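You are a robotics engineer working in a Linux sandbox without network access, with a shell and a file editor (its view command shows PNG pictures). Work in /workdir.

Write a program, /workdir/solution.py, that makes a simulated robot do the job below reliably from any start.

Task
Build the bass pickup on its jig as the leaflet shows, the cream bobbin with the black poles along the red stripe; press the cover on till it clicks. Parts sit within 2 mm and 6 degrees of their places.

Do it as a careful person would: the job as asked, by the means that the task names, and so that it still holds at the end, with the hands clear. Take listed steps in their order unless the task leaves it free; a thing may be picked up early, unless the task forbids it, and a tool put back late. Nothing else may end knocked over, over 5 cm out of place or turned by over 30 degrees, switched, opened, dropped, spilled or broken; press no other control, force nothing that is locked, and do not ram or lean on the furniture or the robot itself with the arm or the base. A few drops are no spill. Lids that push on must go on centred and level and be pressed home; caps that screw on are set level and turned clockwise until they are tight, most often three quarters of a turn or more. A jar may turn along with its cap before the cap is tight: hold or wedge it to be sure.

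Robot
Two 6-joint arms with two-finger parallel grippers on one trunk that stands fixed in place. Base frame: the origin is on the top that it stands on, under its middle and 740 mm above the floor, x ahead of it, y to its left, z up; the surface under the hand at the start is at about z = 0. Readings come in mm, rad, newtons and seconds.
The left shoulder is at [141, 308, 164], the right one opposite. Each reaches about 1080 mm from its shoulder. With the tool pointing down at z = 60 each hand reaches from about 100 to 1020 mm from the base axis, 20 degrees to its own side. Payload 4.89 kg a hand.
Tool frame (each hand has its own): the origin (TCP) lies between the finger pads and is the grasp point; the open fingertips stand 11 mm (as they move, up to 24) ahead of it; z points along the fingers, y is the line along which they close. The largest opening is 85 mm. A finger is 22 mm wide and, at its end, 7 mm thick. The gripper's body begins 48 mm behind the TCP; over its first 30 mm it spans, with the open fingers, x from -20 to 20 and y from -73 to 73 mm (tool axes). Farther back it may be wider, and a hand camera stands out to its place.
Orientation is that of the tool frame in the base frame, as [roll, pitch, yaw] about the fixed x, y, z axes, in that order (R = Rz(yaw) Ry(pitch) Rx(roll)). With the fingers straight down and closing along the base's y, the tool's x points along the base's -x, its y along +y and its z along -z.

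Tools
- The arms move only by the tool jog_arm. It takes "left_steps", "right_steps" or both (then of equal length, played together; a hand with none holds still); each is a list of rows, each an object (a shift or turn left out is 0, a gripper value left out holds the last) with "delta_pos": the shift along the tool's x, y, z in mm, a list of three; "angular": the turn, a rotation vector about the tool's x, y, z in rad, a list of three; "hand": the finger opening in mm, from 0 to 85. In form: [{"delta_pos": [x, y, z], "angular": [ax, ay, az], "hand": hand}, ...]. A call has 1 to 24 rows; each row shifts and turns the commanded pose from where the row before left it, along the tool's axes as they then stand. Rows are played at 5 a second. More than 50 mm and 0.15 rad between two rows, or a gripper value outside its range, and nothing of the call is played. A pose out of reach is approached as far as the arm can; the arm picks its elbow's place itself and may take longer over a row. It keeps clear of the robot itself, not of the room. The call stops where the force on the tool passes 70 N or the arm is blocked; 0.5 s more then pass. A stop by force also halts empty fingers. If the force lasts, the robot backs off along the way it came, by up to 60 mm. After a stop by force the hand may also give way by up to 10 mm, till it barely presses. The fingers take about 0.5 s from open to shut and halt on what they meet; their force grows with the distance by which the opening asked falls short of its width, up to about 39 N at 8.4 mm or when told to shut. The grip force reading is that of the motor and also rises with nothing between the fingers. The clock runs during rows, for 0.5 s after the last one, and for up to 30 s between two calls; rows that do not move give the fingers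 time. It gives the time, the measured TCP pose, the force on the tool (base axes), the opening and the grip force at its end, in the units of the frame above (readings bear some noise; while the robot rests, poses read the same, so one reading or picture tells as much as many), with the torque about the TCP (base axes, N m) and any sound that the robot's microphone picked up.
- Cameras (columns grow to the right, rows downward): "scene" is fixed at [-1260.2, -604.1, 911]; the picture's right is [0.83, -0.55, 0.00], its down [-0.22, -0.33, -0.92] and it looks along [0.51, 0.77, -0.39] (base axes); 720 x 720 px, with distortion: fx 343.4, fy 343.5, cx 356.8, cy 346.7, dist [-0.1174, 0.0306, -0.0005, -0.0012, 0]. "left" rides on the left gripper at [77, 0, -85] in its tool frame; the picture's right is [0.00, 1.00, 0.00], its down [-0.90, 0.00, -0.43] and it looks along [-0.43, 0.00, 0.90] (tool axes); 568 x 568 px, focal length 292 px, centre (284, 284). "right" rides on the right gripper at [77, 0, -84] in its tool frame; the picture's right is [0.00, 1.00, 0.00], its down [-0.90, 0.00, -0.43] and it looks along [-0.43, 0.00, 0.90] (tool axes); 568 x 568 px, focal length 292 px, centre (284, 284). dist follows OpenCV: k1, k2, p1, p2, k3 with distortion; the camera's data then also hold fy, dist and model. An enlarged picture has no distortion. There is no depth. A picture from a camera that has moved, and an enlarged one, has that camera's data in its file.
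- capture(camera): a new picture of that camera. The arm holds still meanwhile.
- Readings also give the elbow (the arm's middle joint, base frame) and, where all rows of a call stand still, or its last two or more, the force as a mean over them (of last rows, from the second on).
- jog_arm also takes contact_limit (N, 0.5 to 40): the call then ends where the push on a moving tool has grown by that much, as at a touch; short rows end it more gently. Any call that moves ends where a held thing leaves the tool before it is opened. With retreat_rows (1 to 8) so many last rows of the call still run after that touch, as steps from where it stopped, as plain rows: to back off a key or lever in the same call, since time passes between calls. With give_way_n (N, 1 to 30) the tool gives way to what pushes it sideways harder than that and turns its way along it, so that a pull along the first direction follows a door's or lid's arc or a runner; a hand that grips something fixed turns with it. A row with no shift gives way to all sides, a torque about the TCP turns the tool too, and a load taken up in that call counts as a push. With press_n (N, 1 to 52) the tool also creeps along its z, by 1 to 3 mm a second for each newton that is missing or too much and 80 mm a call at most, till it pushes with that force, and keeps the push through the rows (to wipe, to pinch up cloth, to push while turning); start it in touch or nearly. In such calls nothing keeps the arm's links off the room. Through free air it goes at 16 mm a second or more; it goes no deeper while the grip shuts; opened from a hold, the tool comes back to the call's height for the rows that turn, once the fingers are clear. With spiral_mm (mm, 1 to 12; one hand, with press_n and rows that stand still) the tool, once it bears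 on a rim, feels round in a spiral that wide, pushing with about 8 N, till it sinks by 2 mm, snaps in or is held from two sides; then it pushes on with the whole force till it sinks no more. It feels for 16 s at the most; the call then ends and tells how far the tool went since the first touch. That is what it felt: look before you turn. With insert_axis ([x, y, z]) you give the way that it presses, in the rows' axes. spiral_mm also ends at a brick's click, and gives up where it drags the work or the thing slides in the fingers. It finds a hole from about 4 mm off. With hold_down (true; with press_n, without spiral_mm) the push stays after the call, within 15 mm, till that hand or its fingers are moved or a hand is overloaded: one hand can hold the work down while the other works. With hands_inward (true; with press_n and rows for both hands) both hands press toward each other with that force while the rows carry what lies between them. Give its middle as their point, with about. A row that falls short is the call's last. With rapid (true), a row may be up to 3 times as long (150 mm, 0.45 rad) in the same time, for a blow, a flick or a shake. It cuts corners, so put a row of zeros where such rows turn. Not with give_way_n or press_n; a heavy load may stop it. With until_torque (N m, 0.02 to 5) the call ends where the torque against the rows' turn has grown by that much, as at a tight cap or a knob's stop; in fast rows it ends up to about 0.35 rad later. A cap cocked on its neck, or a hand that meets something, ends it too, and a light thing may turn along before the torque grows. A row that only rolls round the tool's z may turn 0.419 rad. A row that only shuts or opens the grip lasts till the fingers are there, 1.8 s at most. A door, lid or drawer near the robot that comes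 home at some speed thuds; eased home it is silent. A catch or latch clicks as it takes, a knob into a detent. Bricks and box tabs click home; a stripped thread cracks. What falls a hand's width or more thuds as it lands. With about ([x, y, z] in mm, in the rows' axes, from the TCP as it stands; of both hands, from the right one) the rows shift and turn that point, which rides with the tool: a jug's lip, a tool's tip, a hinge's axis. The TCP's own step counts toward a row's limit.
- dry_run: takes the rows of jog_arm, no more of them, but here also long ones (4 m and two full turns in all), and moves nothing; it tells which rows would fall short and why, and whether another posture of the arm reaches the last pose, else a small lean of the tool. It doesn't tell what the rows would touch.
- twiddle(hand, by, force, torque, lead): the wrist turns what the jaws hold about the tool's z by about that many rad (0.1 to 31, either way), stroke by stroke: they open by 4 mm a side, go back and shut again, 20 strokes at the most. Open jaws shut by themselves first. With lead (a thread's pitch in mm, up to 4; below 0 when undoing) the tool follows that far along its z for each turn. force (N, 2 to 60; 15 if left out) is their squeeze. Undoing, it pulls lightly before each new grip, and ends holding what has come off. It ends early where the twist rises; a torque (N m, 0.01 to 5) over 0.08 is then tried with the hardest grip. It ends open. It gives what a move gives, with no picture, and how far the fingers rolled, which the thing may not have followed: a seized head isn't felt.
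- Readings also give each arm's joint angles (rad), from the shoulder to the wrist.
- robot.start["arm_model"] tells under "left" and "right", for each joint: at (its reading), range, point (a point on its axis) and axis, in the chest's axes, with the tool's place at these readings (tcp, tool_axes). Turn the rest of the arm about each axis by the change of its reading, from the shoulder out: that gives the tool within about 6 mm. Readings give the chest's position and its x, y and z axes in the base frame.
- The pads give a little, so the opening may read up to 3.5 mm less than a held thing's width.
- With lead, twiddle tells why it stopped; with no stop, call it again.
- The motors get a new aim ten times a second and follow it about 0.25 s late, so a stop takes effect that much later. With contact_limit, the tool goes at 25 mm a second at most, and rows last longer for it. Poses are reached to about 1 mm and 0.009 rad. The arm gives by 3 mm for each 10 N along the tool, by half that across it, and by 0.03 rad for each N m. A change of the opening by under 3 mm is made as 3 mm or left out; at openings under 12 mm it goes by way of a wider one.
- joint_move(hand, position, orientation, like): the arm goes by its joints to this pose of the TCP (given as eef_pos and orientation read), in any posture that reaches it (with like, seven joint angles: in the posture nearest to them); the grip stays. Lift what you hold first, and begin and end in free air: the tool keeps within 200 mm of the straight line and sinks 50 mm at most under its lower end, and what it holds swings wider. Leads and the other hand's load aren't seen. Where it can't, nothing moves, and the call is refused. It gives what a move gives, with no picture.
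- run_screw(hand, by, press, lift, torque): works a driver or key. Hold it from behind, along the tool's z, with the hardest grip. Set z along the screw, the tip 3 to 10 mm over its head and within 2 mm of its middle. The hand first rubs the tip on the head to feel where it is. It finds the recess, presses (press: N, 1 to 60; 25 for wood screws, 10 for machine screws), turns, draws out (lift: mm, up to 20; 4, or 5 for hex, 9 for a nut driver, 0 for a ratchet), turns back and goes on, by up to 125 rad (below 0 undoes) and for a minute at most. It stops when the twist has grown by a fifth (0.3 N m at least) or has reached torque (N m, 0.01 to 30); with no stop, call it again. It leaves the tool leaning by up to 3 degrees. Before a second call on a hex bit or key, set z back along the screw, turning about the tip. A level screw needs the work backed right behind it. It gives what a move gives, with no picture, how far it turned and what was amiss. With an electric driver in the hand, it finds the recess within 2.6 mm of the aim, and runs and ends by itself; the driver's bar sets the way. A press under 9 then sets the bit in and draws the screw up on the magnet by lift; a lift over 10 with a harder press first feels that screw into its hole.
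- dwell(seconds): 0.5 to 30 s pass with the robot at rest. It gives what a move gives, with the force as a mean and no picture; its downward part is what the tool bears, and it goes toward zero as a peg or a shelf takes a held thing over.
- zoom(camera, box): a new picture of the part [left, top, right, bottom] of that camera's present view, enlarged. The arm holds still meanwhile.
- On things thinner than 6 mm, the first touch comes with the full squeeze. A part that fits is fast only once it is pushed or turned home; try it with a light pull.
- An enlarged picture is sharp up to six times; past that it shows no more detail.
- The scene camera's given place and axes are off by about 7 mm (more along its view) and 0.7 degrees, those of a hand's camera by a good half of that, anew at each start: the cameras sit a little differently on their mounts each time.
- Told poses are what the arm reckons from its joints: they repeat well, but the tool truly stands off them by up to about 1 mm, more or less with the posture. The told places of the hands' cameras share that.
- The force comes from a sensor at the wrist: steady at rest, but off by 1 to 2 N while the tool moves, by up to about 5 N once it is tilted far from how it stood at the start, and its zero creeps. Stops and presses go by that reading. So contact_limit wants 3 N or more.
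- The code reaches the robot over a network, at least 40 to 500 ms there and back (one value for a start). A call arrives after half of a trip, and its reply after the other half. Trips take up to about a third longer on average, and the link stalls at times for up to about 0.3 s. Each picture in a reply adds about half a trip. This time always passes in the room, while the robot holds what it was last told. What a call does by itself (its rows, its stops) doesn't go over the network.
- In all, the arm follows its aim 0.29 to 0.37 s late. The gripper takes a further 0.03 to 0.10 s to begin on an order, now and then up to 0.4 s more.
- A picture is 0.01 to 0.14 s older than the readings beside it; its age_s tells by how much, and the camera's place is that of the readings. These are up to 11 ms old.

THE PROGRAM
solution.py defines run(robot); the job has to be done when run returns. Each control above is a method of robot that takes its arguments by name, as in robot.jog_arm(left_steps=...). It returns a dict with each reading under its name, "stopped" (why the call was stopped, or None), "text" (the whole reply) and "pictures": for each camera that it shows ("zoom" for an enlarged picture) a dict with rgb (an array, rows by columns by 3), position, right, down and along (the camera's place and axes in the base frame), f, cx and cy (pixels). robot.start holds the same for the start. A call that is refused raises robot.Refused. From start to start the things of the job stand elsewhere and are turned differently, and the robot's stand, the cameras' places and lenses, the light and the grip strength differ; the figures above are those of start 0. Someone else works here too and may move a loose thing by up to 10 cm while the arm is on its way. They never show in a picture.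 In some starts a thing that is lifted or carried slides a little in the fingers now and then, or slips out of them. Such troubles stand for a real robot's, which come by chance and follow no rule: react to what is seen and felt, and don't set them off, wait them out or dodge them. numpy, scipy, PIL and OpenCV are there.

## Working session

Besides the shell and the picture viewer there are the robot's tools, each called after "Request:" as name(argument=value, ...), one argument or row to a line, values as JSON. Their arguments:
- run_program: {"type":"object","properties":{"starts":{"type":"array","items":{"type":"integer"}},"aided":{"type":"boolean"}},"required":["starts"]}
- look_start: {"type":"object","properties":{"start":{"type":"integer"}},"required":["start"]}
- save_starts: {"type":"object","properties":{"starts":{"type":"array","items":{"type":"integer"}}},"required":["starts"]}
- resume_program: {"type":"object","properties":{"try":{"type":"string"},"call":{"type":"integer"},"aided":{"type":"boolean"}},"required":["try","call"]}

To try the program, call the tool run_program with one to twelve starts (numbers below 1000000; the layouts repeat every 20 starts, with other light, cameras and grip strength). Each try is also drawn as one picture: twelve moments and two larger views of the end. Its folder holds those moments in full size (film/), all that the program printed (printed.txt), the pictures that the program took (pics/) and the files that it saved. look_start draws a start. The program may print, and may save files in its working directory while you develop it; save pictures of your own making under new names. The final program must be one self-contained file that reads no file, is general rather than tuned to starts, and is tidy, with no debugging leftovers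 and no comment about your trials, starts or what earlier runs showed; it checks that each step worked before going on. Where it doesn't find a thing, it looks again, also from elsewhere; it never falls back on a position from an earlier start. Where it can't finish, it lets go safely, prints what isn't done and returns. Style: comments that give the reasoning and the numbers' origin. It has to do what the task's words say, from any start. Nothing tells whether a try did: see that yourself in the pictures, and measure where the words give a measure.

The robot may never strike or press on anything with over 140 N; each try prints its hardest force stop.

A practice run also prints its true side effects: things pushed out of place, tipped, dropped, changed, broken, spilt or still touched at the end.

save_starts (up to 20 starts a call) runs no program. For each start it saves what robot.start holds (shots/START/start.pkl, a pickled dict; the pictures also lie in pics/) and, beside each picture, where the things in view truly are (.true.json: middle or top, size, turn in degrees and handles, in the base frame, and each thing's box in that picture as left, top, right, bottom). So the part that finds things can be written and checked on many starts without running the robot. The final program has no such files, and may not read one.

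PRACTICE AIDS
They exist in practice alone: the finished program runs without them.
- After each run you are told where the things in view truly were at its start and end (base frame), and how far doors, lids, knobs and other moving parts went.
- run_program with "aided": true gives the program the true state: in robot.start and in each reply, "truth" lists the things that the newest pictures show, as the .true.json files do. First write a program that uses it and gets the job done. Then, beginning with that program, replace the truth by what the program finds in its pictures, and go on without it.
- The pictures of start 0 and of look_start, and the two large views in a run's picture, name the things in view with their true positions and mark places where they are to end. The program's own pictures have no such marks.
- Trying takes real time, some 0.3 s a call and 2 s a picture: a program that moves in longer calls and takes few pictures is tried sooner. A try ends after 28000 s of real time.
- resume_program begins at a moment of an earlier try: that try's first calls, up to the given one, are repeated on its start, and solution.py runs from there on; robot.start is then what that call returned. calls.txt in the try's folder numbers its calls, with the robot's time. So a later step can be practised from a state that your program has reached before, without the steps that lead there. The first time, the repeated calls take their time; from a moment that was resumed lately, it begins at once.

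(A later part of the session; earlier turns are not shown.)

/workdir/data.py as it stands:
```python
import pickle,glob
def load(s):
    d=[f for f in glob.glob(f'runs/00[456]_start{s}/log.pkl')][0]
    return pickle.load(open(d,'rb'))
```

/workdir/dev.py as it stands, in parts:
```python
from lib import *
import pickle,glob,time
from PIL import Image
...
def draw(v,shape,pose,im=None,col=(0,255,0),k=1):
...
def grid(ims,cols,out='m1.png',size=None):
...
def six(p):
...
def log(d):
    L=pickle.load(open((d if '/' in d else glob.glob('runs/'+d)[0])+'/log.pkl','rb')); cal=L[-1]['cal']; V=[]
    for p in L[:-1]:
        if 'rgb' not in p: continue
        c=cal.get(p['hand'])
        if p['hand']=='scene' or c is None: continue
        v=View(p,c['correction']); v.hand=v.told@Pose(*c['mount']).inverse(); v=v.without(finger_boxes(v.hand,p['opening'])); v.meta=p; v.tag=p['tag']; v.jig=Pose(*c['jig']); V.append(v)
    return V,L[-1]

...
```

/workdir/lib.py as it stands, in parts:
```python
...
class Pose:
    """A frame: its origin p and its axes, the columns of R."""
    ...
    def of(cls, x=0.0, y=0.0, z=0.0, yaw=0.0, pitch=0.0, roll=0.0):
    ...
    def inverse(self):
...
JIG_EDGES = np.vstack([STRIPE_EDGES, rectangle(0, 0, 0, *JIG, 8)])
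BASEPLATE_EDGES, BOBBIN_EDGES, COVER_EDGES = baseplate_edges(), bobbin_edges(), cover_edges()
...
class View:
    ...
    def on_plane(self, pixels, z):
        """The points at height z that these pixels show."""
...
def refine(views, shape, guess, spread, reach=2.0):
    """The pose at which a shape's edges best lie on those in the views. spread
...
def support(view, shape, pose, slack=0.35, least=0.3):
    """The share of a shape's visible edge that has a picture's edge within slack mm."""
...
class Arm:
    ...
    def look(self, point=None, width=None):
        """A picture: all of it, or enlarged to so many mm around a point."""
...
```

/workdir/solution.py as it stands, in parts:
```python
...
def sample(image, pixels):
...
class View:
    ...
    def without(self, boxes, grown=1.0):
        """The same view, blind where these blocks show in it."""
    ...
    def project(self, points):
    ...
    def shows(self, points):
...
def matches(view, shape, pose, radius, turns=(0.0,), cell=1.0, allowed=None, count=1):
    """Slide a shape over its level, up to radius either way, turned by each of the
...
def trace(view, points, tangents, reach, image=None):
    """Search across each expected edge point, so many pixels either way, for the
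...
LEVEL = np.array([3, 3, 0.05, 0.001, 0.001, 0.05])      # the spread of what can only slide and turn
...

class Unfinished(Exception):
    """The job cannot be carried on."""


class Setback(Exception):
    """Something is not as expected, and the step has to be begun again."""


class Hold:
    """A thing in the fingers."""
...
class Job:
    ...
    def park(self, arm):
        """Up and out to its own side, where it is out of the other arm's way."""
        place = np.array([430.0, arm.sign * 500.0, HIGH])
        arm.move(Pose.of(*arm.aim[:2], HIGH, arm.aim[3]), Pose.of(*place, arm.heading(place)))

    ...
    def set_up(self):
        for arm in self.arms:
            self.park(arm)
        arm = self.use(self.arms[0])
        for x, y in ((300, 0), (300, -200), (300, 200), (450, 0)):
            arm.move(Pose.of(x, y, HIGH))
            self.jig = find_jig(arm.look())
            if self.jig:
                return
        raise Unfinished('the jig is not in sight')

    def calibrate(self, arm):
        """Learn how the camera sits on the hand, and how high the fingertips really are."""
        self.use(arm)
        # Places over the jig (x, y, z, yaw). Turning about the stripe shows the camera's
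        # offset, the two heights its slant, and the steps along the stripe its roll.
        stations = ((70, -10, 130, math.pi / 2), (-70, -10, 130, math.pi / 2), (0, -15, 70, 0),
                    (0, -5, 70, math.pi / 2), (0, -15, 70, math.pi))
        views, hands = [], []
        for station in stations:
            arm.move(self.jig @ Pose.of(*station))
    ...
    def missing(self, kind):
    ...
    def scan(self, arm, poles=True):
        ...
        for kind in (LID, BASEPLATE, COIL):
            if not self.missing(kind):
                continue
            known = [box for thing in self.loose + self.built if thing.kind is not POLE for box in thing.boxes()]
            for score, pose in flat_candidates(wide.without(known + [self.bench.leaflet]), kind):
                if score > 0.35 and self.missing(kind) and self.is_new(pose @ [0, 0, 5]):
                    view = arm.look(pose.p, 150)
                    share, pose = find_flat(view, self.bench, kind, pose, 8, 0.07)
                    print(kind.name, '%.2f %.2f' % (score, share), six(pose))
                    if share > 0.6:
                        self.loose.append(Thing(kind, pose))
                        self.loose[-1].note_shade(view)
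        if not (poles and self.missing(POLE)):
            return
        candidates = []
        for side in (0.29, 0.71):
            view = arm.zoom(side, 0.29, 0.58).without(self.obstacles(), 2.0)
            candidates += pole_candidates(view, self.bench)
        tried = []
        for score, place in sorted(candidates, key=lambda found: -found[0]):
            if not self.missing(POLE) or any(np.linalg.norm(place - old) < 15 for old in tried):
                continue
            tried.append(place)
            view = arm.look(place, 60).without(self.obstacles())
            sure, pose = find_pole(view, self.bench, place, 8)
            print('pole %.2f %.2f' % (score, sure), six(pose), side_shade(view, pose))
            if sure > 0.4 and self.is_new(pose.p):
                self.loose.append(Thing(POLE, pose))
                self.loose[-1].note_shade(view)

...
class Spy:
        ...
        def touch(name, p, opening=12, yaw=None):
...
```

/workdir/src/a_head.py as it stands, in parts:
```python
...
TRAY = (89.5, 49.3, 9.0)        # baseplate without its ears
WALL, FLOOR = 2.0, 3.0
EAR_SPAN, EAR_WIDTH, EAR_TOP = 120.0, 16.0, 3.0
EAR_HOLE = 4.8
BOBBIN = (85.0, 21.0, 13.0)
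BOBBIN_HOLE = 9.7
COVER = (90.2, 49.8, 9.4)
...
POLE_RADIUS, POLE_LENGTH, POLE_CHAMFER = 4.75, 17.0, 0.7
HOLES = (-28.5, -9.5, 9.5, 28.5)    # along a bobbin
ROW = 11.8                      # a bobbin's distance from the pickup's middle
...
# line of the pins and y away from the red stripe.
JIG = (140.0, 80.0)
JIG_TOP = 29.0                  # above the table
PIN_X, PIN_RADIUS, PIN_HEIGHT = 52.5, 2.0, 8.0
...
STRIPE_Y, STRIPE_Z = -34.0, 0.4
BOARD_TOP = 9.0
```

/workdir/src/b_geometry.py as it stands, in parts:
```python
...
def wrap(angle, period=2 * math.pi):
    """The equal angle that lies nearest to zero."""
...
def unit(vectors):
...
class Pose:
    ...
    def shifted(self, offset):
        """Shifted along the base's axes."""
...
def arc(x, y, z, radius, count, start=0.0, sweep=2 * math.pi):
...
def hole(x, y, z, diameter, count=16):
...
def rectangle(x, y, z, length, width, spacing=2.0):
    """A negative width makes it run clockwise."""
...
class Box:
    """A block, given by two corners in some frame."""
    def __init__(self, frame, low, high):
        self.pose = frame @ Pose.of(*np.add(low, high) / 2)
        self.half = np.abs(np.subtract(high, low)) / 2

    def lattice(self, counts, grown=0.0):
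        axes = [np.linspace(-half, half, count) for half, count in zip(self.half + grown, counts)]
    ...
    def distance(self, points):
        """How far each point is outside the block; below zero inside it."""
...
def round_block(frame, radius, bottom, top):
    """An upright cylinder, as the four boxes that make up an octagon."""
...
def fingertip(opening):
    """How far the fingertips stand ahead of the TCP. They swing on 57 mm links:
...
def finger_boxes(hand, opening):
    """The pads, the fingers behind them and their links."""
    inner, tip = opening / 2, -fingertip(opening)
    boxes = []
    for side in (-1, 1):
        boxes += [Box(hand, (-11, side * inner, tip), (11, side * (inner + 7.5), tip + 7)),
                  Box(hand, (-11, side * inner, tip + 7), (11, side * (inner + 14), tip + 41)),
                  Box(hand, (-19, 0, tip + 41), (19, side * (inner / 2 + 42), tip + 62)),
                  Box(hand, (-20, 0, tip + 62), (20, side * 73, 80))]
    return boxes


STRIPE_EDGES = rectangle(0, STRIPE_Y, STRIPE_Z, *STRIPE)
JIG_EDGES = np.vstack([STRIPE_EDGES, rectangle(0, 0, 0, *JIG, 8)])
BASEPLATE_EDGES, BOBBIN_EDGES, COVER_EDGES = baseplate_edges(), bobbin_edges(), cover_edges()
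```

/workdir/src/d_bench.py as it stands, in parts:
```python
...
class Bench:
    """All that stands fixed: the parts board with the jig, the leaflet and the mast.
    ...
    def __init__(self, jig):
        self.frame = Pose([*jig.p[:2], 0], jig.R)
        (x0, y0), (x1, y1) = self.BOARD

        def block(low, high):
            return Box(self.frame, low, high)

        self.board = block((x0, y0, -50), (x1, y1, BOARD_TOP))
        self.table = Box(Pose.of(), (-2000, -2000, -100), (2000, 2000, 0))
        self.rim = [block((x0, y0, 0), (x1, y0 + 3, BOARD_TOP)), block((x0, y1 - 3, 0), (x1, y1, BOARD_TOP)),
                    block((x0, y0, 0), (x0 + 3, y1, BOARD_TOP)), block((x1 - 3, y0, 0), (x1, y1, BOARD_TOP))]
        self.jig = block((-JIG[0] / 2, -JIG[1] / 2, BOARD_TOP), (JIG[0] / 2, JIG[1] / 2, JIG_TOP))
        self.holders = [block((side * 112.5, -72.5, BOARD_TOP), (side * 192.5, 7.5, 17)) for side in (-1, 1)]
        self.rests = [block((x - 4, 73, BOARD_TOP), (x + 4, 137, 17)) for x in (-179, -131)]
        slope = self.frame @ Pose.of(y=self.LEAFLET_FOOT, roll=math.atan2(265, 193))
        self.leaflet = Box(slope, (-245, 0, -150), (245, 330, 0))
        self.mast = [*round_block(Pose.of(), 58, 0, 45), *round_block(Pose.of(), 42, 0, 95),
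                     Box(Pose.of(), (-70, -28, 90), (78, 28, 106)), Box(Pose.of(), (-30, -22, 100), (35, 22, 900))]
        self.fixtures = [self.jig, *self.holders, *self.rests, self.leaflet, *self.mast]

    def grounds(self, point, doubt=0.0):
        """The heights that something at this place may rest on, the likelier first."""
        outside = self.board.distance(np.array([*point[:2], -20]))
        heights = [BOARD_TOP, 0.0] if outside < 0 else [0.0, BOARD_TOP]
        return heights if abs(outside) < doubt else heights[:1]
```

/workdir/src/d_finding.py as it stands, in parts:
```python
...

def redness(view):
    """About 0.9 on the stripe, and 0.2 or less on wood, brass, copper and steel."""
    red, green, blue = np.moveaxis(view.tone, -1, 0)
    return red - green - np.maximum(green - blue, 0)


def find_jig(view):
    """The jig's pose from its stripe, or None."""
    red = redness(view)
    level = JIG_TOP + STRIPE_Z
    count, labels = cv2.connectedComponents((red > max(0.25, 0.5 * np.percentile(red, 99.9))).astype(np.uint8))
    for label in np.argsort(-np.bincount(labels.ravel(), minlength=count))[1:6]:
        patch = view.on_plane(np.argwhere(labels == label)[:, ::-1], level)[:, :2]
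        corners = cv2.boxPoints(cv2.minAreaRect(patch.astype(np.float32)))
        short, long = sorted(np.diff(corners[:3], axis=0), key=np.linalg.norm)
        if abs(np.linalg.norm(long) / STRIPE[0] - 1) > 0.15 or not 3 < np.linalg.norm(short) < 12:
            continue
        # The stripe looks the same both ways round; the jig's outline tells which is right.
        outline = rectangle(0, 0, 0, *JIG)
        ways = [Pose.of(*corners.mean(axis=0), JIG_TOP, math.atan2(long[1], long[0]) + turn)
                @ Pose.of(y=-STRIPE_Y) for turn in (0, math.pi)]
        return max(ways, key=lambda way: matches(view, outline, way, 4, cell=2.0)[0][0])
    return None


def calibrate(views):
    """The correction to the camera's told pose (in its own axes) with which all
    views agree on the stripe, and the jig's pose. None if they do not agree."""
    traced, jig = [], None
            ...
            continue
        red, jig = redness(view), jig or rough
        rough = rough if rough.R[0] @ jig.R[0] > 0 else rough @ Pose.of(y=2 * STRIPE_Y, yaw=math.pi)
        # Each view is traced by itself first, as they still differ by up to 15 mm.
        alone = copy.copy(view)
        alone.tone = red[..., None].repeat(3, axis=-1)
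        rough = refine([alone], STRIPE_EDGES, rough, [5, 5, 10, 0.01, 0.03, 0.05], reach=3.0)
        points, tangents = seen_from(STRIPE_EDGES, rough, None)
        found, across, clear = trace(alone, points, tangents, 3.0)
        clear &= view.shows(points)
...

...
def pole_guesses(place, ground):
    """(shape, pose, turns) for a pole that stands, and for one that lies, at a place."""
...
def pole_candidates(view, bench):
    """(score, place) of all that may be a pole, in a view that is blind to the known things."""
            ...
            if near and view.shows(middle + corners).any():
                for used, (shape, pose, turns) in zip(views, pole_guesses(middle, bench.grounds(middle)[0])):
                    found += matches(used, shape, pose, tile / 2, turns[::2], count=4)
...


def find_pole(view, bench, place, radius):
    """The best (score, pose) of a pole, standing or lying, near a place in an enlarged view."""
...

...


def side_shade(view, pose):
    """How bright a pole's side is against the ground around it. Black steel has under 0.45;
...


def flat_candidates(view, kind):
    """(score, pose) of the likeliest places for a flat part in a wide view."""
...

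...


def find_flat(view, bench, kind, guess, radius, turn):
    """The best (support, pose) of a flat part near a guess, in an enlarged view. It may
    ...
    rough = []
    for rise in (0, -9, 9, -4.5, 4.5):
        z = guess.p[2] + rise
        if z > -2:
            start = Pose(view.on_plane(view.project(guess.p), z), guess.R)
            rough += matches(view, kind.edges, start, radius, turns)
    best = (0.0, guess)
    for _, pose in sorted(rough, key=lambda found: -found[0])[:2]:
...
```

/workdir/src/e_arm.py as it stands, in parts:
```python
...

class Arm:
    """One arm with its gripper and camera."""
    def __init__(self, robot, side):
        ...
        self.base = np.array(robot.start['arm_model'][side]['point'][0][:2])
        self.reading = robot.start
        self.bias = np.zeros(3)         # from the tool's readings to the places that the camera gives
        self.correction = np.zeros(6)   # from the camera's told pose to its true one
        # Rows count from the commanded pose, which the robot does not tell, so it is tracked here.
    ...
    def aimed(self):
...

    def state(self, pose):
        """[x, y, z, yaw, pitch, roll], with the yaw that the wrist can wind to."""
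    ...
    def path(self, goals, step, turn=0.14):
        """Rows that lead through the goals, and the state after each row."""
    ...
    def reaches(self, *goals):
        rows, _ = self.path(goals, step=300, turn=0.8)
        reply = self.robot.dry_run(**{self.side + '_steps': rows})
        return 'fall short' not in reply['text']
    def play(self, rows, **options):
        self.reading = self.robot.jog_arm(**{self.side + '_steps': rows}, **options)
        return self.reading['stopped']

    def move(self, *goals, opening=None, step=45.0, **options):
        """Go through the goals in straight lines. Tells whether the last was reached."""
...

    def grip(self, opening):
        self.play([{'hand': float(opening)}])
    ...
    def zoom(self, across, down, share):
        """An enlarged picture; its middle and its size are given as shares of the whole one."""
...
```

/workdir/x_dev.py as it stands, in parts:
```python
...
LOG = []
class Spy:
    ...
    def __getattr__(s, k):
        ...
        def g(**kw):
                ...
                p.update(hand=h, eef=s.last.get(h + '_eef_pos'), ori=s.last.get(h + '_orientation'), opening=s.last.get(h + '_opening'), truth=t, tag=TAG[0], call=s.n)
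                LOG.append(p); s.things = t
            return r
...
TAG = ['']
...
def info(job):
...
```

```bash
cd /workdir && grep -e '^ again' -e grasp runs/014_start6/printed.txt | sed -e 's/  */ /g' | head -10; cat > t17.py <<'E'
from dev import *
ims=[]
for d,n in (('014_start6',(0,8)),('013_start6',(0,))):
    V,I=log(d); H=[v for v in V if v.tag=='held baseplate']
    for i in n:
        v=H[i]
        g=min((v.hand@Pose.of(-.3,0,-23.4),),key=id)
        p=refine([v],BASEPLATE_EDGES,g,[2,1,.5,.005,.02,.01],1.5)
        print(six(v.hand.inverse()@p),support(v,BASEPLATE_EDGES,p),[t for t in v.meta['truth'] if 'base' in t['name']][0]['centre'],six(p))
        im=draw(v,BASEPLATE_EDGES,p,k=2); ims.append(draw(v,JIG_EDGES,v.jig,im,(0,255,255),2)[:1136,250:900])
grid(ims,3)
E
python3 t17.py
```

```text
grasp right [407.98 124.51 40.43 90.09 -0.02 0.05] 0.0
 again baseplate 0.89 [408.57 124.86 17. 90.15 0.08 -0. ] [ 0.6 0.35 -0. 0.06 0.11 -0.05]
 again baseplate 0.88 [408.81 125.07 16.99 90.09 0.03 0.01] [ 0.24 0.21 -0.01 -0.06 -0.05 0.02]
grasp right [388.1 -30.36 42.04 87.06 0. 0.01] 0.0
 again bobbin 1.00 [388.45 -29.78 9.01 87.05 0.03 0. ] [ 0.35 0.58 0.01 -0.01 0.03 -0. ]
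 again bobbin 1.00 [388.9 -29.67 9.01 87.06 0.01 0. ] [ 0.45 0.11 0. 0.02 -0.02 -0. ]
grasp right [465.06 -79.33 42.02 71.3 0. 0.03] 0.0
 again bobbin 0.99 [465.87 -78.75 8.95 71.28 0.08 0. ] [ 0.84 0.57 -0.03 -0.02 0.07 -0.03]
 again bobbin 0.19 [472.45 -80.02 9. 67.29 -0. -0. ] [ 6.57 -1.27 0.05 -3.98 -0.08 -0. ]
grasp right [ 352.03 -186.83 43.77 22.5 0.01 -0. ] 0.0
[ -0.44   0.37 -23.98   0.2    0.21  -0.11] 0.8455284552845529 [303.0, -31.0, 45.0] [301.48 -30.56  39.57  90.45   0.57  -0.09]
[ -0.73   0.31 -22.91   0.26   0.5   -0.39] 0.8617886178861789 [303.0, -30.0, 44.0] [301.25 -29.6   39.59  90.94  -0.59   0.44]
[  0.17  -0.14 -24.52  -0.29   0.46   0.02] 0.9016393442622951 [305.0, -31.0, 45.0] [303.87 -30.45  40.47  89.81  -0.25  -0.12]
```

View /workdir/m1.png

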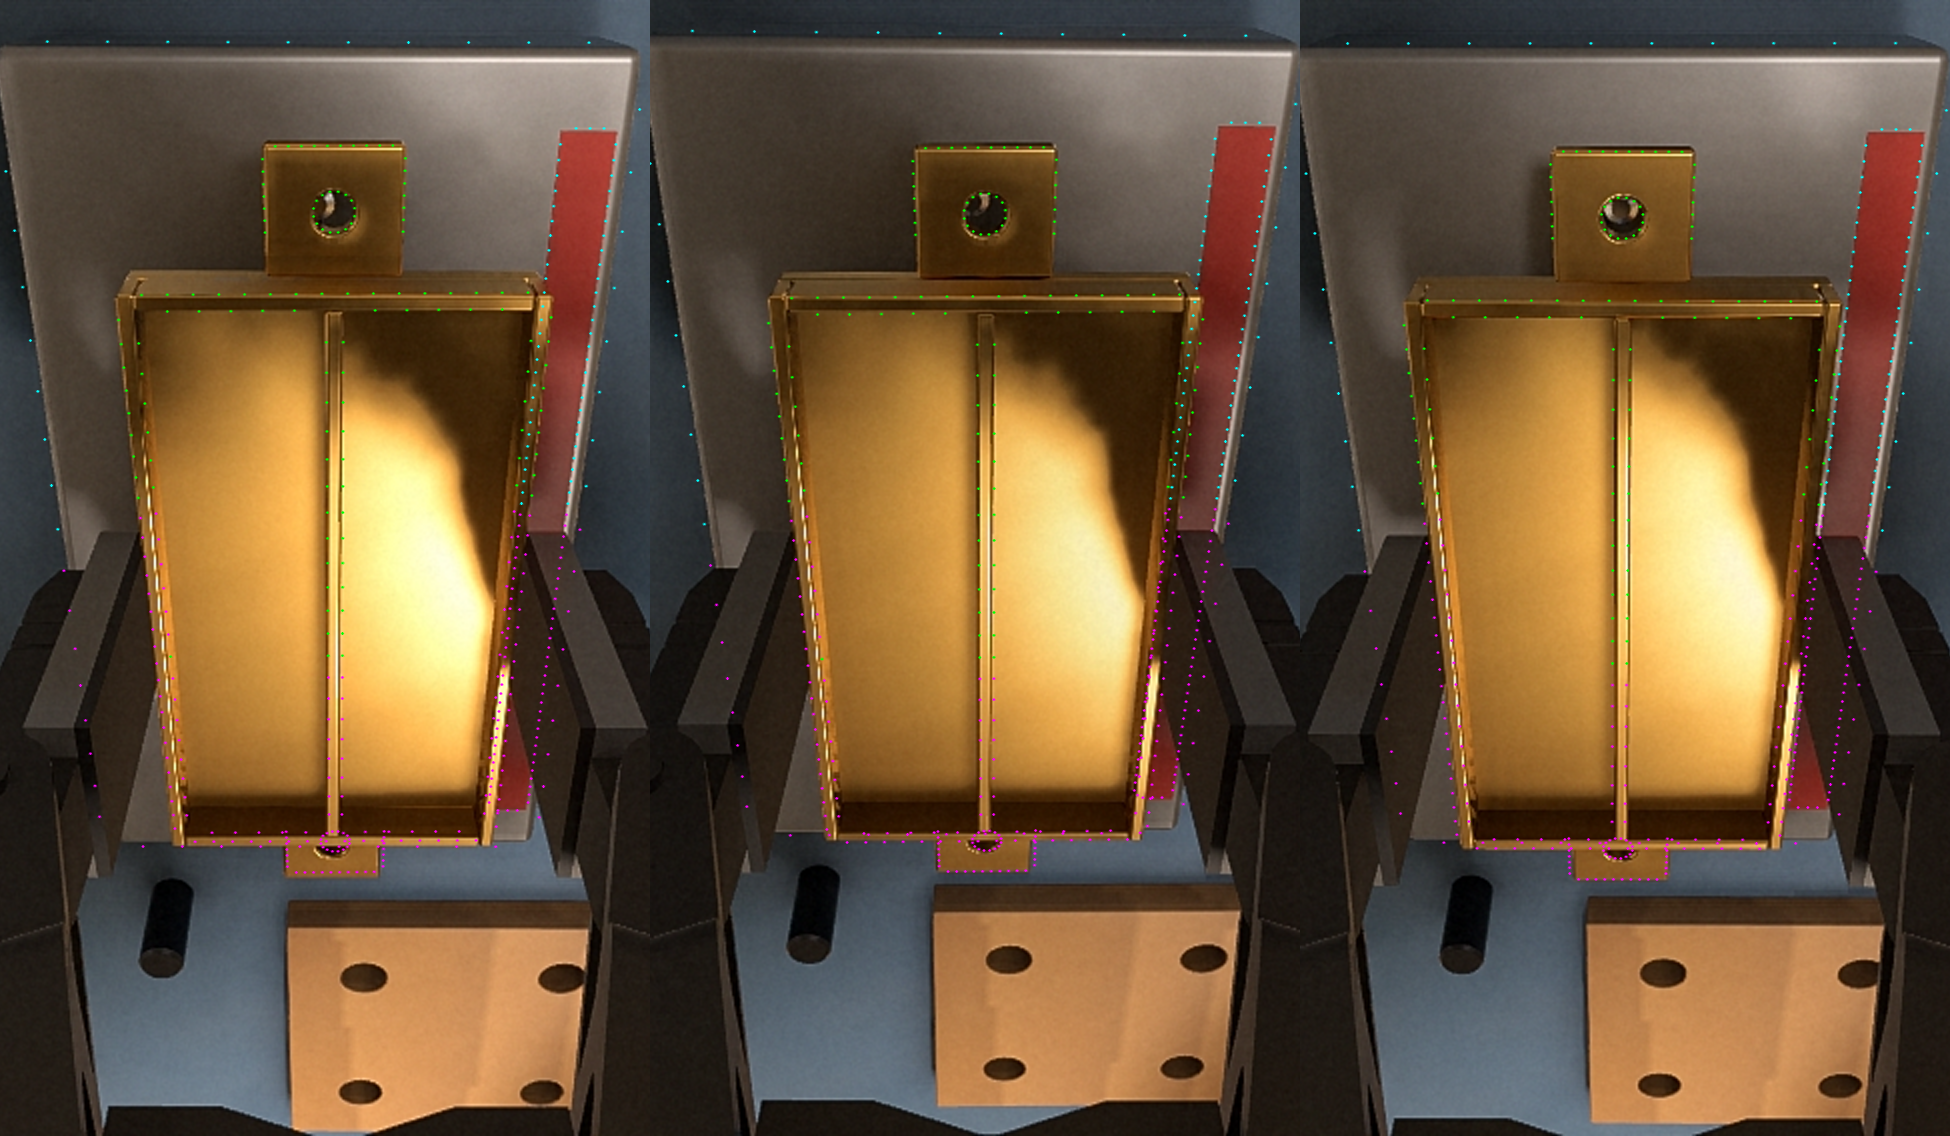

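```bash
cd /workdir
python3 - <<'E'
import pickle,glob,numpy as np
np.set_printoptions(precision=2,suppress=True)
s=pickle.load(open(glob.glob('shots/*/start.pkl')[0],'rb'))
m=s['arm_model']['right']; print(m.keys())
for k in m: print(k,np.array(m[k]))
from dev import *
V,I=log('014_start6'); v=[v for v in V if v.tag=='held baseplate'][0]
for px in ((250/2+630/2,60/2),(250/2+573/2,520/2),(250/2+0,50/2),(250/2+70/2,555/2),(250/2+300/2,48/2)): print(v.jig.inverse()@v.on_plane(px,28.5))
E
```

```text
dict_keys(['at', 'range', 'point', 'axis', 'slides', 'tcp', 'tool_axes'])
at [0.38 0.23 0.   1.43 1.67 1.57 0.38]
range [[-2.97  2.97]
 [-1.66  1.95]
 [ 0.    0.  ]
 [ 0.03  2.86]
 [-1.15  4.76]
 [-2.97  2.97]
 [-3.05  3.05]]
point [[  60.  -420.     0. ]
 [   8.2 -292.1    0. ]
 [   8.2 -292.1    0. ]
 [ 148.8 -376.5  413.4]
 [ 510.5 -229.9  375.9]
 [ 462.8 -112.2  375.9]
 [ 555.8  -74.4  276.3]]
axis [[ 0.    0.    1.  ]
 [-0.38  0.93  0.  ]
 [ 0.    0.    0.  ]
 [-0.38  0.93  0.  ]
 [ 0.38 -0.93  0.  ]
 [-0.93 -0.38 -0.  ]
 [ 0.    0.   -1.  ]]
slides [False False False False False False False]
tcp [556.2 -74.1 134.2]
tool_axes [[-1. -0. -0.]
 [-0.  1.  0.]
 [ 0.  0. -1.]]
[ 67.88 -38.26  -0.5 ]
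[  1.26 -39.06  -0.5 ]
[68.89 38.65 -0.5 ]
[-5.32 38.73 -0.5 ]
[69.19  2.11 -0.5 ]
```

```bash
cd /workdir && python3 - <<'E'
import re
def sub(p,*pairs):
    s=open(p).read()
    for a,b in pairs:
        assert a in s,(p,a)
        s=s.replace(a,b)
    open(p,'w').write(s)
sub('src/a_head.py',("JIG = (140.0, 80.0)","JIG = (139.0, 78.0)"))
sub('src/b_geometry.py',
 ("JIG_EDGES = np.vstack([STRIPE_EDGES, rectangle(0, 0, 0, *JIG, 8)])\n",""),
 ("        self.half = np.abs(np.subtract(high, low)) / 2\n","        self.half = np.abs(np.subtract(high, low)) / 2\n        self.top = self.pose.p[2] + np.abs(self.pose.R[2]) @ self.half\n"),
 ("Box(hand, (-19, 0, tip + 41), (19, side * (inner / 2 + 42), tip + 62)),\n                  Box(hand, (-20, 0, tip + 62), (20, side * 73, 80))]",
  "Box(hand, (-19, side * inner, tip + 41), (19, side * (inner / 2 + 42), 48)),\n                  Box(hand, (-20, 0, 48), (20, side * 73, 80))]"),
 ('"""The pads, the fingers behind them and their links."""','"""The pads, the fingers behind them, their links and the palm."""'))
s=open('src/d_bench.py').read()
a=s.index("    def grounds(")
s=s[:a]+'''    def ground(self, point):
        """The height that something at this place would rest on."""
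        return max(box.top for box in (self.table, self.board, self.jig, *self.holders)
                   if box.distance(np.array([*point[:2], box.top - 1])) < 0)
'''
s=s.replace('''        self.jig = block((-JIG[0] / 2, -JIG[1] / 2, BOARD_TOP), (JIG[0] / 2, JIG[1] / 2, JIG_TOP))
''','').replace('''        self.fixtures = [self.jig, *self.holders, *self.rests, self.leaflet, *self.mast]
''','''        self.put_jig(jig)

    def put_jig(self, pose):
        """The jig stands loose on the board."""
        self.jig = Box(pose, (-JIG[0] / 2, -JIG[1] / 2, BOARD_TOP - JIG_TOP), (JIG[0] / 2, JIG[1] / 2, 0))
        self.fixtures = [self.jig, *self.holders, *self.rests, self.leaflet, *self.mast]
''').replace("self.frame = Pose([*jig.p[:2], 0], jig.R)","self.frame = Pose.of(*jig.p[:2], 0, jig.yaw)")
open('src/d_bench.py','w').write(s)

s=open('src/d_finding.py').read()
s=s.replace('''def redness(view):
    """About 0.9 on the stripe, and 0.2 or less on wood, brass, copper and steel."""
    red, green, blue = np.moveaxis(view.tone, -1, 0)
    return red - green - np.maximum(green - blue, 0)
''','''def in_red(view):
    """The view with redness for its tone: about 0.9 on the stripe, and 0.2 or less on wood, brass and steel."""
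    red, green, blue = np.moveaxis(view.tone, -1, 0)
    other = copy.copy(view)
    other.tone = np.dstack([red - green - np.maximum(green - blue, 0)] * 3)
    return other
''').replace("    red = redness(view)\n    level","    red = in_red(view).tone[..., 0]\n    level")
s=s.replace("red, jig = redness(view), jig or rough","red, jig = in_red(view), jig or rough").replace('''        alone = copy.copy(view)
        alone.tone = red[..., None].repeat(3, axis=-1)
        rough = refine([alone]''','''        rough = refine([red]''').replace("trace(alone,","trace(red,")
s=s.replace("pole_guesses(middle, bench.grounds(middle)[0])","pole_guesses(middle, min(bench.ground(middle), BOARD_TOP))")
a=s.index("def find_pole("); b=s.index("def side_shade")
s=s[:a]+'''def find_pole(view, bench, place, radius, sight=None):
    """The best (score, pose) of a pole, standing or lying, near a place in an enlarged view.
    sight is the line (eye, direction) along which it was seen from elsewhere."""
    def best_on(level, around, reach):
        return max(((*matches(view, shape, pose, reach, turns, cell=0.5)[0], shape)
                    for shape, pose, turns in pole_guesses(view.on_plane(view.project(around), level + 7), level)),
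                   key=lambda found: found[0])

    first = min(bench.LEVELS, key=lambda level: abs(level + 7 - place[2]))
    score, pose, shape = best_on(first, place, radius)

    # One picture only gives a line of sight. The pole is where that line meets ground of
    # the right height; near an edge two levels may do, and the other line of sight decides.
    def doubt(level):
        spot = view.on_plane(view.project(pose.p), pose.p[2] - first + level)
        aside = np.linalg.norm(np.cross(spot - sight[0], sight[1])) if sight else 0.0
        grounded = [bench.ground(spot + step) == level for step in arc(0, 0, 0, 2, 4)[:, :3]]
        return 20 * (not any(grounded)) + min(aside, 10) + abs(level - first) / 9

    level = min(bench.LEVELS, key=doubt)
    if level != first:
        score, pose, shape = best_on(level, pose.p, 5.0)
    spread = [1, 1, 0.05, 0.001, 0.001, 0.001] if shape is pole_top_edges else [0.05, 1, 1, 0.1, 0.001, 0.001]
    return score, refine([view], shape, pose, spread, reach=0.6)


'''+s[b:]
s=s.replace('''    for rise in (0, -9, 9, -4.5, 4.5):
        z = guess.p[2] + rise
        if z > -2:
            start = Pose(view.on_plane(view.project(guess.p), z), guess.R)
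            rough += matches(view, kind.edges, start, radius, turns)
''','''    for z in (guess.p[2], *np.arange(0, JIG_TOP + 10, 4.5)):
        start = Pose(view.on_plane(view.project(guess.p), z), guess.R)
        rough += matches(view, kind.edges, start, radius, turns)
''')
s=s.replace("def flat_candidates(",'''def copper_end(view, pose):
    """1 or -1: the end of a bobbin at which the winding shows inside the last hole."""
    eye, red = pose.inverse() @ view.camera.p, view.tone[..., 0] - view.tone[..., 1]

    def lining(end):
        x = end * HOLES[-1]
        far = math.atan2(-eye[1], x - eye[0])
        wall = np.array([arc(x, 0, BOBBIN[2] - depth, BOBBIN_HOLE / 2, 7, far - 0.8, 1.6)[:, :3] for depth in (3, 4.5, 6)])
        return np.median(sample(red, view.project(pose @ wall)))

    print('   lining %.2f %.2f' % (lining(1), lining(-1)))  #dev
    return max((1, -1), key=lining)


def flat_candidates(''')
open('src/d_finding.py','w').write(s)

s=open('src/e_arm.py').read()
a=s.index("    def move(self"); b=s.index("    def grip(self")
s=s[:a]+'''    def follow(self, goals, step=45.0, opening=None, **options):
        """Go through the goals in straight lines. Tells whether that was played to its end."""
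        rows, states = self.path(goals, step)
        if opening is not None:
            rows[0]['hand'] = float(opening)
        rows += [{}, {}]    # the arm comes to rest, and the force is given as a mean
        for first in range(0, len(rows), 24):
            if self.play(rows[first:first + 24], **options):
                self.aim = self.state(self.pose)
                return False
        self.aim = states[-1]
        return True

    def move(self, *goals, step=45.0, opening=None):
        """A move through free air."""
        played = self.follow(goals, step, opening)
        off = self.state(self.pose) - self.aim
        print('      move', off[:3], np.degrees(off[3:]), self.reading['stopped'] or '')  #dev
        if not played:
            raise Setback('the %s arm was stopped on its way' % self.side)
        # The joints stop on a grid, up to 1.5 mm and 0.012 rad from the aim. What is common to several
        # moves is an error in the tracked aim, so a part is taken over each time; all of it if it is large.
        self.aim = self.aim + off * (1.0 if np.linalg.norm(off[:3]) > 4 or np.abs(off[3:]).max() > 0.03 else 0.35)

    def feel(self, goal, limit=3.0, step=0.7):
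        """Go straight toward a goal until something is touched. Tells whether it was."""
        start, line = self.aim, self.state(goal) - self.aim
        if self.follow([goal], step, contact_limit=limit):
            return False
        self.aim = start + line * ((self.pose.p - start[:3]) @ line[:3]) / (line[:3] @ line[:3])
        return True

    def press(self, force):
        self.play([{}] * 4, press_n=force)
        self.aim = self.state(self.pose)

'''+s[b:]
s=s.replace("    def state(self, pose):",'''    def wrist(self, hand):
        """The middles of the three housings behind the hand; the figures are the arm model's."""
        centre = hand @ [0, 0, 242]
        heading = self.heading(centre)
        left = np.array([-math.sin(heading), math.cos(heading), 0])
        inner = centre - 100 * unit(np.cross(left, hand.R[:, 2]))
        return np.array([centre, inner, inner + self.sign * 127 * left])

    def state(self, pose):''')
s=s.replace("        return self.reading['stopped']","        self.sounds += [line for line in self.reading['text'].splitlines() if line.startswith('heard')]\n        return self.reading['stopped']")
s=s.replace("        self.reading = robot.start\n","        self.reading = robot.start\n        self.sounds = []\n")
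s=s.replace("class Arm:",'''class Unfinished(Exception):
    """The job cannot be carried on."""


class Setback(Exception):
    """Something is not as expected, and the step has to be begun again."""


class Arm:''')
s=s.replace("        rows, _ = self.path(goals, step=300, turn=0.8)\n","        rows, _ = self.path(goals, step=300, turn=0.8)\n")
open('src/e_arm.py','w').write(s)
E
cat > src/d_things.py <<'E'


# ------------------------------------------------------- things and steps

class Kind:
    def __init__(self, name, size, edges, top):
        self.name, self.size, self.edges = name, size, edges
        self.top = top      # the height of its top in its own frame


BASEPLATE = Kind('baseplate', TRAY, BASEPLATE_EDGES, TRAY[2])
COIL = Kind('bobbin', BOBBIN, BOBBIN_EDGES, BOBBIN[2])
LID = Kind('cover', COVER, COVER_EDGES, COVER[2])
POLE = Kind('pole', (2 * POLE_RADIUS, 2 * POLE_RADIUS, POLE_LENGTH), pole_edges, POLE_LENGTH / 2)


class Thing:
    def __init__(self, kind, pose, view):
        self.kind, self.pose = kind, pose
        self.sight = view.camera.p, unit(pose.p - view.camera.p)
        self.shades = []        # from each look: above 0 speaks for a light colour, below for black
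        self.failures = 0
        self.note_colour(view)

    @property
    def light(self):
        """Cream or silver rather than black, by the last looks; None if that is not known."""
        return bool(np.median(self.shades[-3:]) > 0) if self.shades else None

    @property
    def lying(self):
        return self.kind is POLE and abs(self.pose.R[2, 2]) < 0.7

    def boxes(self, pose=None):
        pose = pose or self.pose
        half = np.array(self.kind.size) / 2
        if self.kind is POLE:
            return [Box(pose, -half, half)]
        boxes = [Box(pose, half * [-1, -1, 0], half * [1, 1, 2])]
        if self.kind is BASEPLATE:
            boxes.append(Box(pose, (-EAR_SPAN / 2, -EAR_WIDTH / 2, 0), (EAR_SPAN / 2, EAR_WIDTH / 2, FLOOR)))
        return boxes

    def note_colour(self, view):
        if self.kind is POLE:
            shade = side_shade(view, self.pose)
            if shade is not None:
                self.shades.append(math.log(shade / 0.53))
        elif self.kind is COIL:
            between = self.pose @ np.array([[[x, y, BOBBIN[2]] for x in (-19, 0, 19) for y in (-6, 0, 6)]])
            self.shades.append(math.log(np.median(sample(view.rgb.mean(axis=-1), view.project(between))) / 100))


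class Step:
    """A part of the pickup and its seat.

    hosts   the earlier steps whose parts carry it; none for the jig
    place   its seat in their frame
    entry   how high over its seat it meets the rim that it has to pass
    under   how high over the jig there is something under the fingertips
    depth   how far down from its top the fingers take it
    """

    def __init__(self, name, kind, light, hosts, place, entry, under, depth=7.0):
        self.name, self.kind, self.light, self.hosts = name, kind, light, hosts
        self.place, self.entry, self.under, self.depth = Pose.of(*place), entry, under, depth


POCKET = TRAY[2] - FLOOR
STEPS = [
    Step('baseplate', BASEPLATE, None, (), (0, 0, 0), PIN_HEIGHT, 0),
    Step('cream bobbin', COIL, True, (0,), (0, -ROW, FLOOR), POCKET, TRAY[2]),
    # One finger comes down on the first bobbin, so the second is taken by its very top.
    Step('black bobbin', COIL, False, (0,), (0, ROW, FLOOR), POCKET, FLOOR + BOBBIN[2], depth=3.7),
    *(Step('silver pole', POLE, True, (2,), (x, 0, POLE_LENGTH / 2), BOBBIN[2], FLOOR + POLE_LENGTH) for x in HOLES),
    *(Step('black pole', POLE, False, (1,), (x, 0, POLE_LENGTH / 2), BOBBIN[2], FLOOR + POLE_LENGTH) for x in HOLES),
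    Step('cover', LID, None, (1, 2), (0, 0, POCKET), BOBBIN[2] - POCKET, 0),
]
E
cat > src/f_grasps.py <<'E'


# ------------------------------------------------------------------ grasps

def hand_points(opening):
    """Points all over the gripper, in its frame, and the room that each should have."""
    hand, points, room = Pose.of(), [], []
    # The pads go right down beside things; farther up the model is rougher.
    parts = [(box, (0.7, 2.0, 3.0, 5.0)[i % 4], (3, 5, 10, 14)[i % 4])
             for i, box in enumerate(finger_boxes(hand, opening))]
    parts += [(box, 6.0, 20) for box in (*round_block(hand, 42, 72, 260),         # body and wrist
                                         Box(hand, (-98, -20, 64), (-40, 20, 125)))]    # camera and its stalk
    for box, needed, spacing in parts:
        points.append(box.lattice(np.ceil(2 * box.half / spacing).astype(int) + 1))
        room.append(np.full(len(points[-1]), needed))
    return np.vstack(points), np.concatenate(room)


def has_room(arm, hands, opening, obstacles):
    """Whether the gripper and the wrist are clear of the obstacles at all these poses of the hand."""
    points, room = hand_points(opening)
    points = np.vstack([np.vstack([hand @ points, arm.wrist(hand)]) for hand in hands])
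    room = np.tile(np.append(room, [70.0] * 3), len(hands))
    for box in obstacles:
        low = points[:, 2] - room < box.top
        if (box.distance(points[low]) < room[low]).any():
            return False
    return True


class Grasp:
    """A way to take a thing: the hand's pose in its frame, and how wide to open.
    The cost says how much less it is liked than the plainest one."""

    def __init__(self, tips, width, gap, cost):
        self.hand = tips @ Pose.of(z=fingertip(width))
        self.width, self.opening, self.cost = width, width + 2 * gap, cost


STEEP = math.radians(65)    # at this pitch the gripper's body still clears the ground by 13 mm
TURNS = np.arange(16) * math.pi / 8


def flat_grasps(kind, depth, gap):
    for along in (0, -8, 8, -16, 16, -24, 24):
        for deep in {depth, min(depth, 3.7)}:
            for yaw in (0, math.pi):
                yield Grasp(Pose.of(along, 0, kind.top - deep, yaw), kind.size[1], gap, abs(along) / 4 + 3 * (depth - deep))


def standing_grasps(depth, gap):
    # Near the mast or its own foot the hand has to lean. The pole is then taken
    # near the pads' lower corner, which leaves as much of it free as upright.
    for lean in (0, 0.26, -0.26, 0.44, -0.44, 0.6, -0.6):
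        for yaw in TURNS:
            for deep in (depth, depth - 1.5):
                tips = Pose.of(z=POLE.top - deep + 1.5 * abs(lean), yaw=yaw, pitch=lean) @ Pose.of(x=-6 * np.sign(lean))
                yield Grasp(tips, 2 * POLE_RADIUS, gap, (10 + 10 * abs(lean)) * (lean != 0) + 2 * (depth - deep))


def steep_grasps(pose, gap):
    """A lying pole is taken by one end in the pads' lower corner, with the hand nearly flat.
    A quarter turn later it stands, and its foot is 2.7 mm lower than the other corner."""
    for axis in (pose.R[:, 2], -pose.R[:, 2]):
        level = pose.inverse() @ Pose.of(*pose.p, math.atan2(axis[1], axis[0]))
        corner = level @ Pose.of(POLE.top - 5, 0, 1.1 - POLE_RADIUS, pitch=STEEP)
        yield Grasp(corner @ Pose.of(x=-11), 2 * POLE_RADIUS, gap, 0)


def lying_grasps(pose, gap):
    """From above, across the pole or from end to end: good for carrying it to where there is more room."""
    axis = pose.R[:, 2]
    for quarter in range(4):
        level = pose.inverse() @ Pose.of(*pose.p, math.atan2(axis[1], axis[0]) + quarter * math.pi / 2)
        for lean in (0, 0.26, -0.26, 0.44, -0.44, 0.6, -0.6):
            if abs(lean) < 0.3 or quarter % 2 == 0:
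                tips = level @ Pose.of(z=1.2 - POLE_RADIUS, pitch=lean) @ Pose.of(x=-11 * np.sign(lean))
                yield Grasp(tips, POLE.size[2 * (quarter % 2)], gap, 15 + 4 * (quarter % 2) + 15 * abs(lean))


def grasps_of(thing, pose, depth):
    """All grasps worth trying on a thing at this pose."""
    for gap, tight in ((5.0, 0), (3.0, 2)):
        if thing.kind is not POLE:
            grasps = flat_grasps(thing.kind, depth, gap)
        elif pose.tilt < 0.8:
            grasps = standing_grasps(depth, gap)
        else:
            grasps = [*steep_grasps(pose, gap), *lying_grasps(pose, gap)]
        for grasp in grasps:
            grasp.cost += tight
            yield grasp
E
cat > src/f_hold.py <<'E'


class Hold:
    """A thing in the fingers, which have just shut on it."""

    def __init__(self, arm, thing):
        self.arm, self.thing, self.width = arm, thing, arm.opening
        self.inside = arm.pose.inverse() @ thing.pose   # its pose in the hand's frame
        self.inside.p[1] = 0.0                          # the fingers draw it to their middle
        if thing.kind is POLE:
            # A pole has no front, so its frame is turned to suit the hand.
            x, y, z = self.inside.R[:, 2] * math.copysign(1, self.inside.R[2, 2])
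            self.inside.R = (Pose.of(roll=math.pi / 2) if abs(y) > 0.7 else Pose.of(pitch=math.atan2(x, z))).R

    @property
    def pose(self):
        return self.arm.pose @ self.inside

    @property
    def kept(self):
        return abs(self.arm.opening - self.width) < 3

    @property
    def reach(self):
        """How far it hangs below the TCP when the hand is upright."""
        return -min(box.lattice((2, 2, 2))[:, 2].min() for box in self.thing.boxes(self.inside))

    def hand_for(self, pose):
        return pose @ self.inside.inverse()

    def check(self):
        if not self.kept:
            raise Setback('the %s slipped out' % self.thing.kind.name)

    def see(self, view):
        """Renew the thing's pose in the hand. Between flat pads it can slide and nod, but hardly turn otherwise."""
        edges = self.thing.kind.edges
        # A pole is too small to show its distance; that is left to the touch.
        spread = [2, 1, 0.2 if self.thing.kind is POLE else 1, 0.005, 0.04, 0.01]

        def fitted(guess):
            pose = refine([view], edges, guess, spread, reach=1.5)
            return support(view, edges, pose), pose

        score, pose = fitted(view.hand @ self.inside)
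        if score < 0.8:     # it may have slid by more than that reaches
            slid = [view.hand @ Pose(self.inside.p - [0, 0, sink], Pose.of(pitch=nod).R @ self.inside.R)
                    for sink in (0, 2.5) for nod in np.arange(-3, 4) * 0.08]
            rough = sorted((matches(view, edges, guess, 8, cell=0.5)[0] for guess in slid), key=lambda found: -found[0])
            other = max((fitted(guess) for _, guess in rough[:3]), key=lambda found: found[0])
            score, pose = other if other[0] > score + 0.08 else (score, pose)
        print('   held %.2f' % score, six(view.hand.inverse() @ pose), 'was', six(self.inside)[[0, 2, 4]])  #dev
        if score > 0.5:
            self.inside = view.hand.inverse() @ pose
        return score > 0.5

    def felt(self, lower):
        """The touch says that it hangs so much lower than was thought: farther along the line of sight, then."""
        sight = self.inside.p - self.arm.mount.p
        self.inside = self.inside.shifted(sight * lower / -sight[2])
E
cat > src/g_job.py <<'E'


# --------------------------------------------------------------------- job

HIGH = 390.0        # a hand at this height clears the leaflet (265) and all else on the table
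TRAVEL = 120.0      # and at this one, everything on the board
HOVER = 60.0        # from this far back the hand looks at what it is going to take


class Job:
    def __init__(self, robot):
        self.arms = [Arm(robot, 'left'), Arm(robot, 'right')]
        self.active = None      # one arm works at a time, while the other is parked
        self.hold = None
        self.jig = None
        self.bench = None
        self.loose = []         # the things that lie about, as last seen
        self.built = []         # those that are in the pickup, one for each step done
        self.last_seen = None   # where a thing was before it went missing

    # ---- moving about

    def park(self, arm):
        """Up and out to its own side, where it is out of the other arm's way."""
        place = np.array([430.0, arm.sign * 500.0, HIGH])
        here = arm.aim
        way = [Pose.of(*here[:2], HIGH, here[3]), Pose.of(*place, arm.heading(place))]
        if self.bench and arm is self.active:
            way = self.route(arm, Pose.of(300, arm.sign * 100, 260), arm.opening) or way[:1]
            way.append(Pose.of(*place, arm.heading(place)))
        arm.move(*way)

    def use(self, arm):
        if self.active is not arm:
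            if self.active is not None:
                self.park(self.active)
            self.active = arm
            arm.move(Pose.of(300, arm.sign * 100, HIGH))
        return arm

    def obstacles(self, but=None):
        things = [thing for thing in self.loose + self.built if thing is not but]
        return ([self.bench.table, self.bench.board] + self.bench.fixtures
                + [box for thing in things for box in thing.boxes()]
                + [box for arm in self.arms for box in arm.boxes()])

    def route(self, arm, goal, opening, height=TRAVEL):
        """Goals that lead up, across at this height and down, clear of everything and within
        reach, or None. The hand turns at the first of four places that has room for it."""
        up, over = (Pose([*pose.p[:2], max(pose.p[2], height)], pose.R) for pose in (arm.aimed, goal))
        hub = np.array([max(self.jig.p[0], 280), self.jig.p[1], max(up.p[2], over.p[2])])
        obstacles = self.obstacles()
        for way in ([], [Pose(up.p, over.R)], [Pose(over.p, up.R)], [Pose(hub, up.R), Pose(hub, over.R)]):
            goals = [up, *way, over, goal]
            hands = [Pose.of(*state) for state in arm.path(goals, step=30, turn=0.3)[1][1:]]
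            if has_room(arm, hands, opening, obstacles) and arm.reaches(*goals):
                return goals
        return None

    def go(self, arm, goal, opening):
        """Take an empty hand to a pose. False if there is no way."""
        way = self.route(self.use(arm), goal, opening)
        if way:
            arm.move(*way, opening=opening)
        return bool(way)

    def carry(self, pose):
        """Take the held thing to a pose, just over all that stands about. False if there is no way."""
        hold = self.hold
        tallest = max([JIG_TOP + PIN_HEIGHT] + [box.top for thing in self.built + self.loose for box in thing.boxes()])
        way = self.route(hold.arm, hold.hand_for(pose), hold.width, tallest + 12 + max(hold.reach, 28))
        if way:
            hold.arm.move(*way, step=30)
            hold.check()
        return bool(way)

    # ---- setting up

    def set_up(self):
        for arm in self.arms:
            self.park(arm)
        for arm in self.arms:
            for _ in range(3):
                if self.spot_jig(self.use(arm)) and self.calibrate(arm):
                    break
            else:
                raise Unfinished('the %s camera could not be calibrated on the jig' % arm.side)
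            self.search([(arm, station) for station in self.survey(arm)])
        self.search(self.stations())

    def spot_jig(self, arm):
        """Find the jig from high up, wherever it is."""
        for x, y in ((300, arm.sign * 100), (380, 0), (300, -arm.sign * 150), (300, arm.sign * 250)):
            arm.move(Pose([*arm.aim[:2], HIGH], arm.aimed.R), Pose.of(x, y, HIGH))
            pose = find_jig(arm.look())
            if pose:
                self.move_jig(pose)
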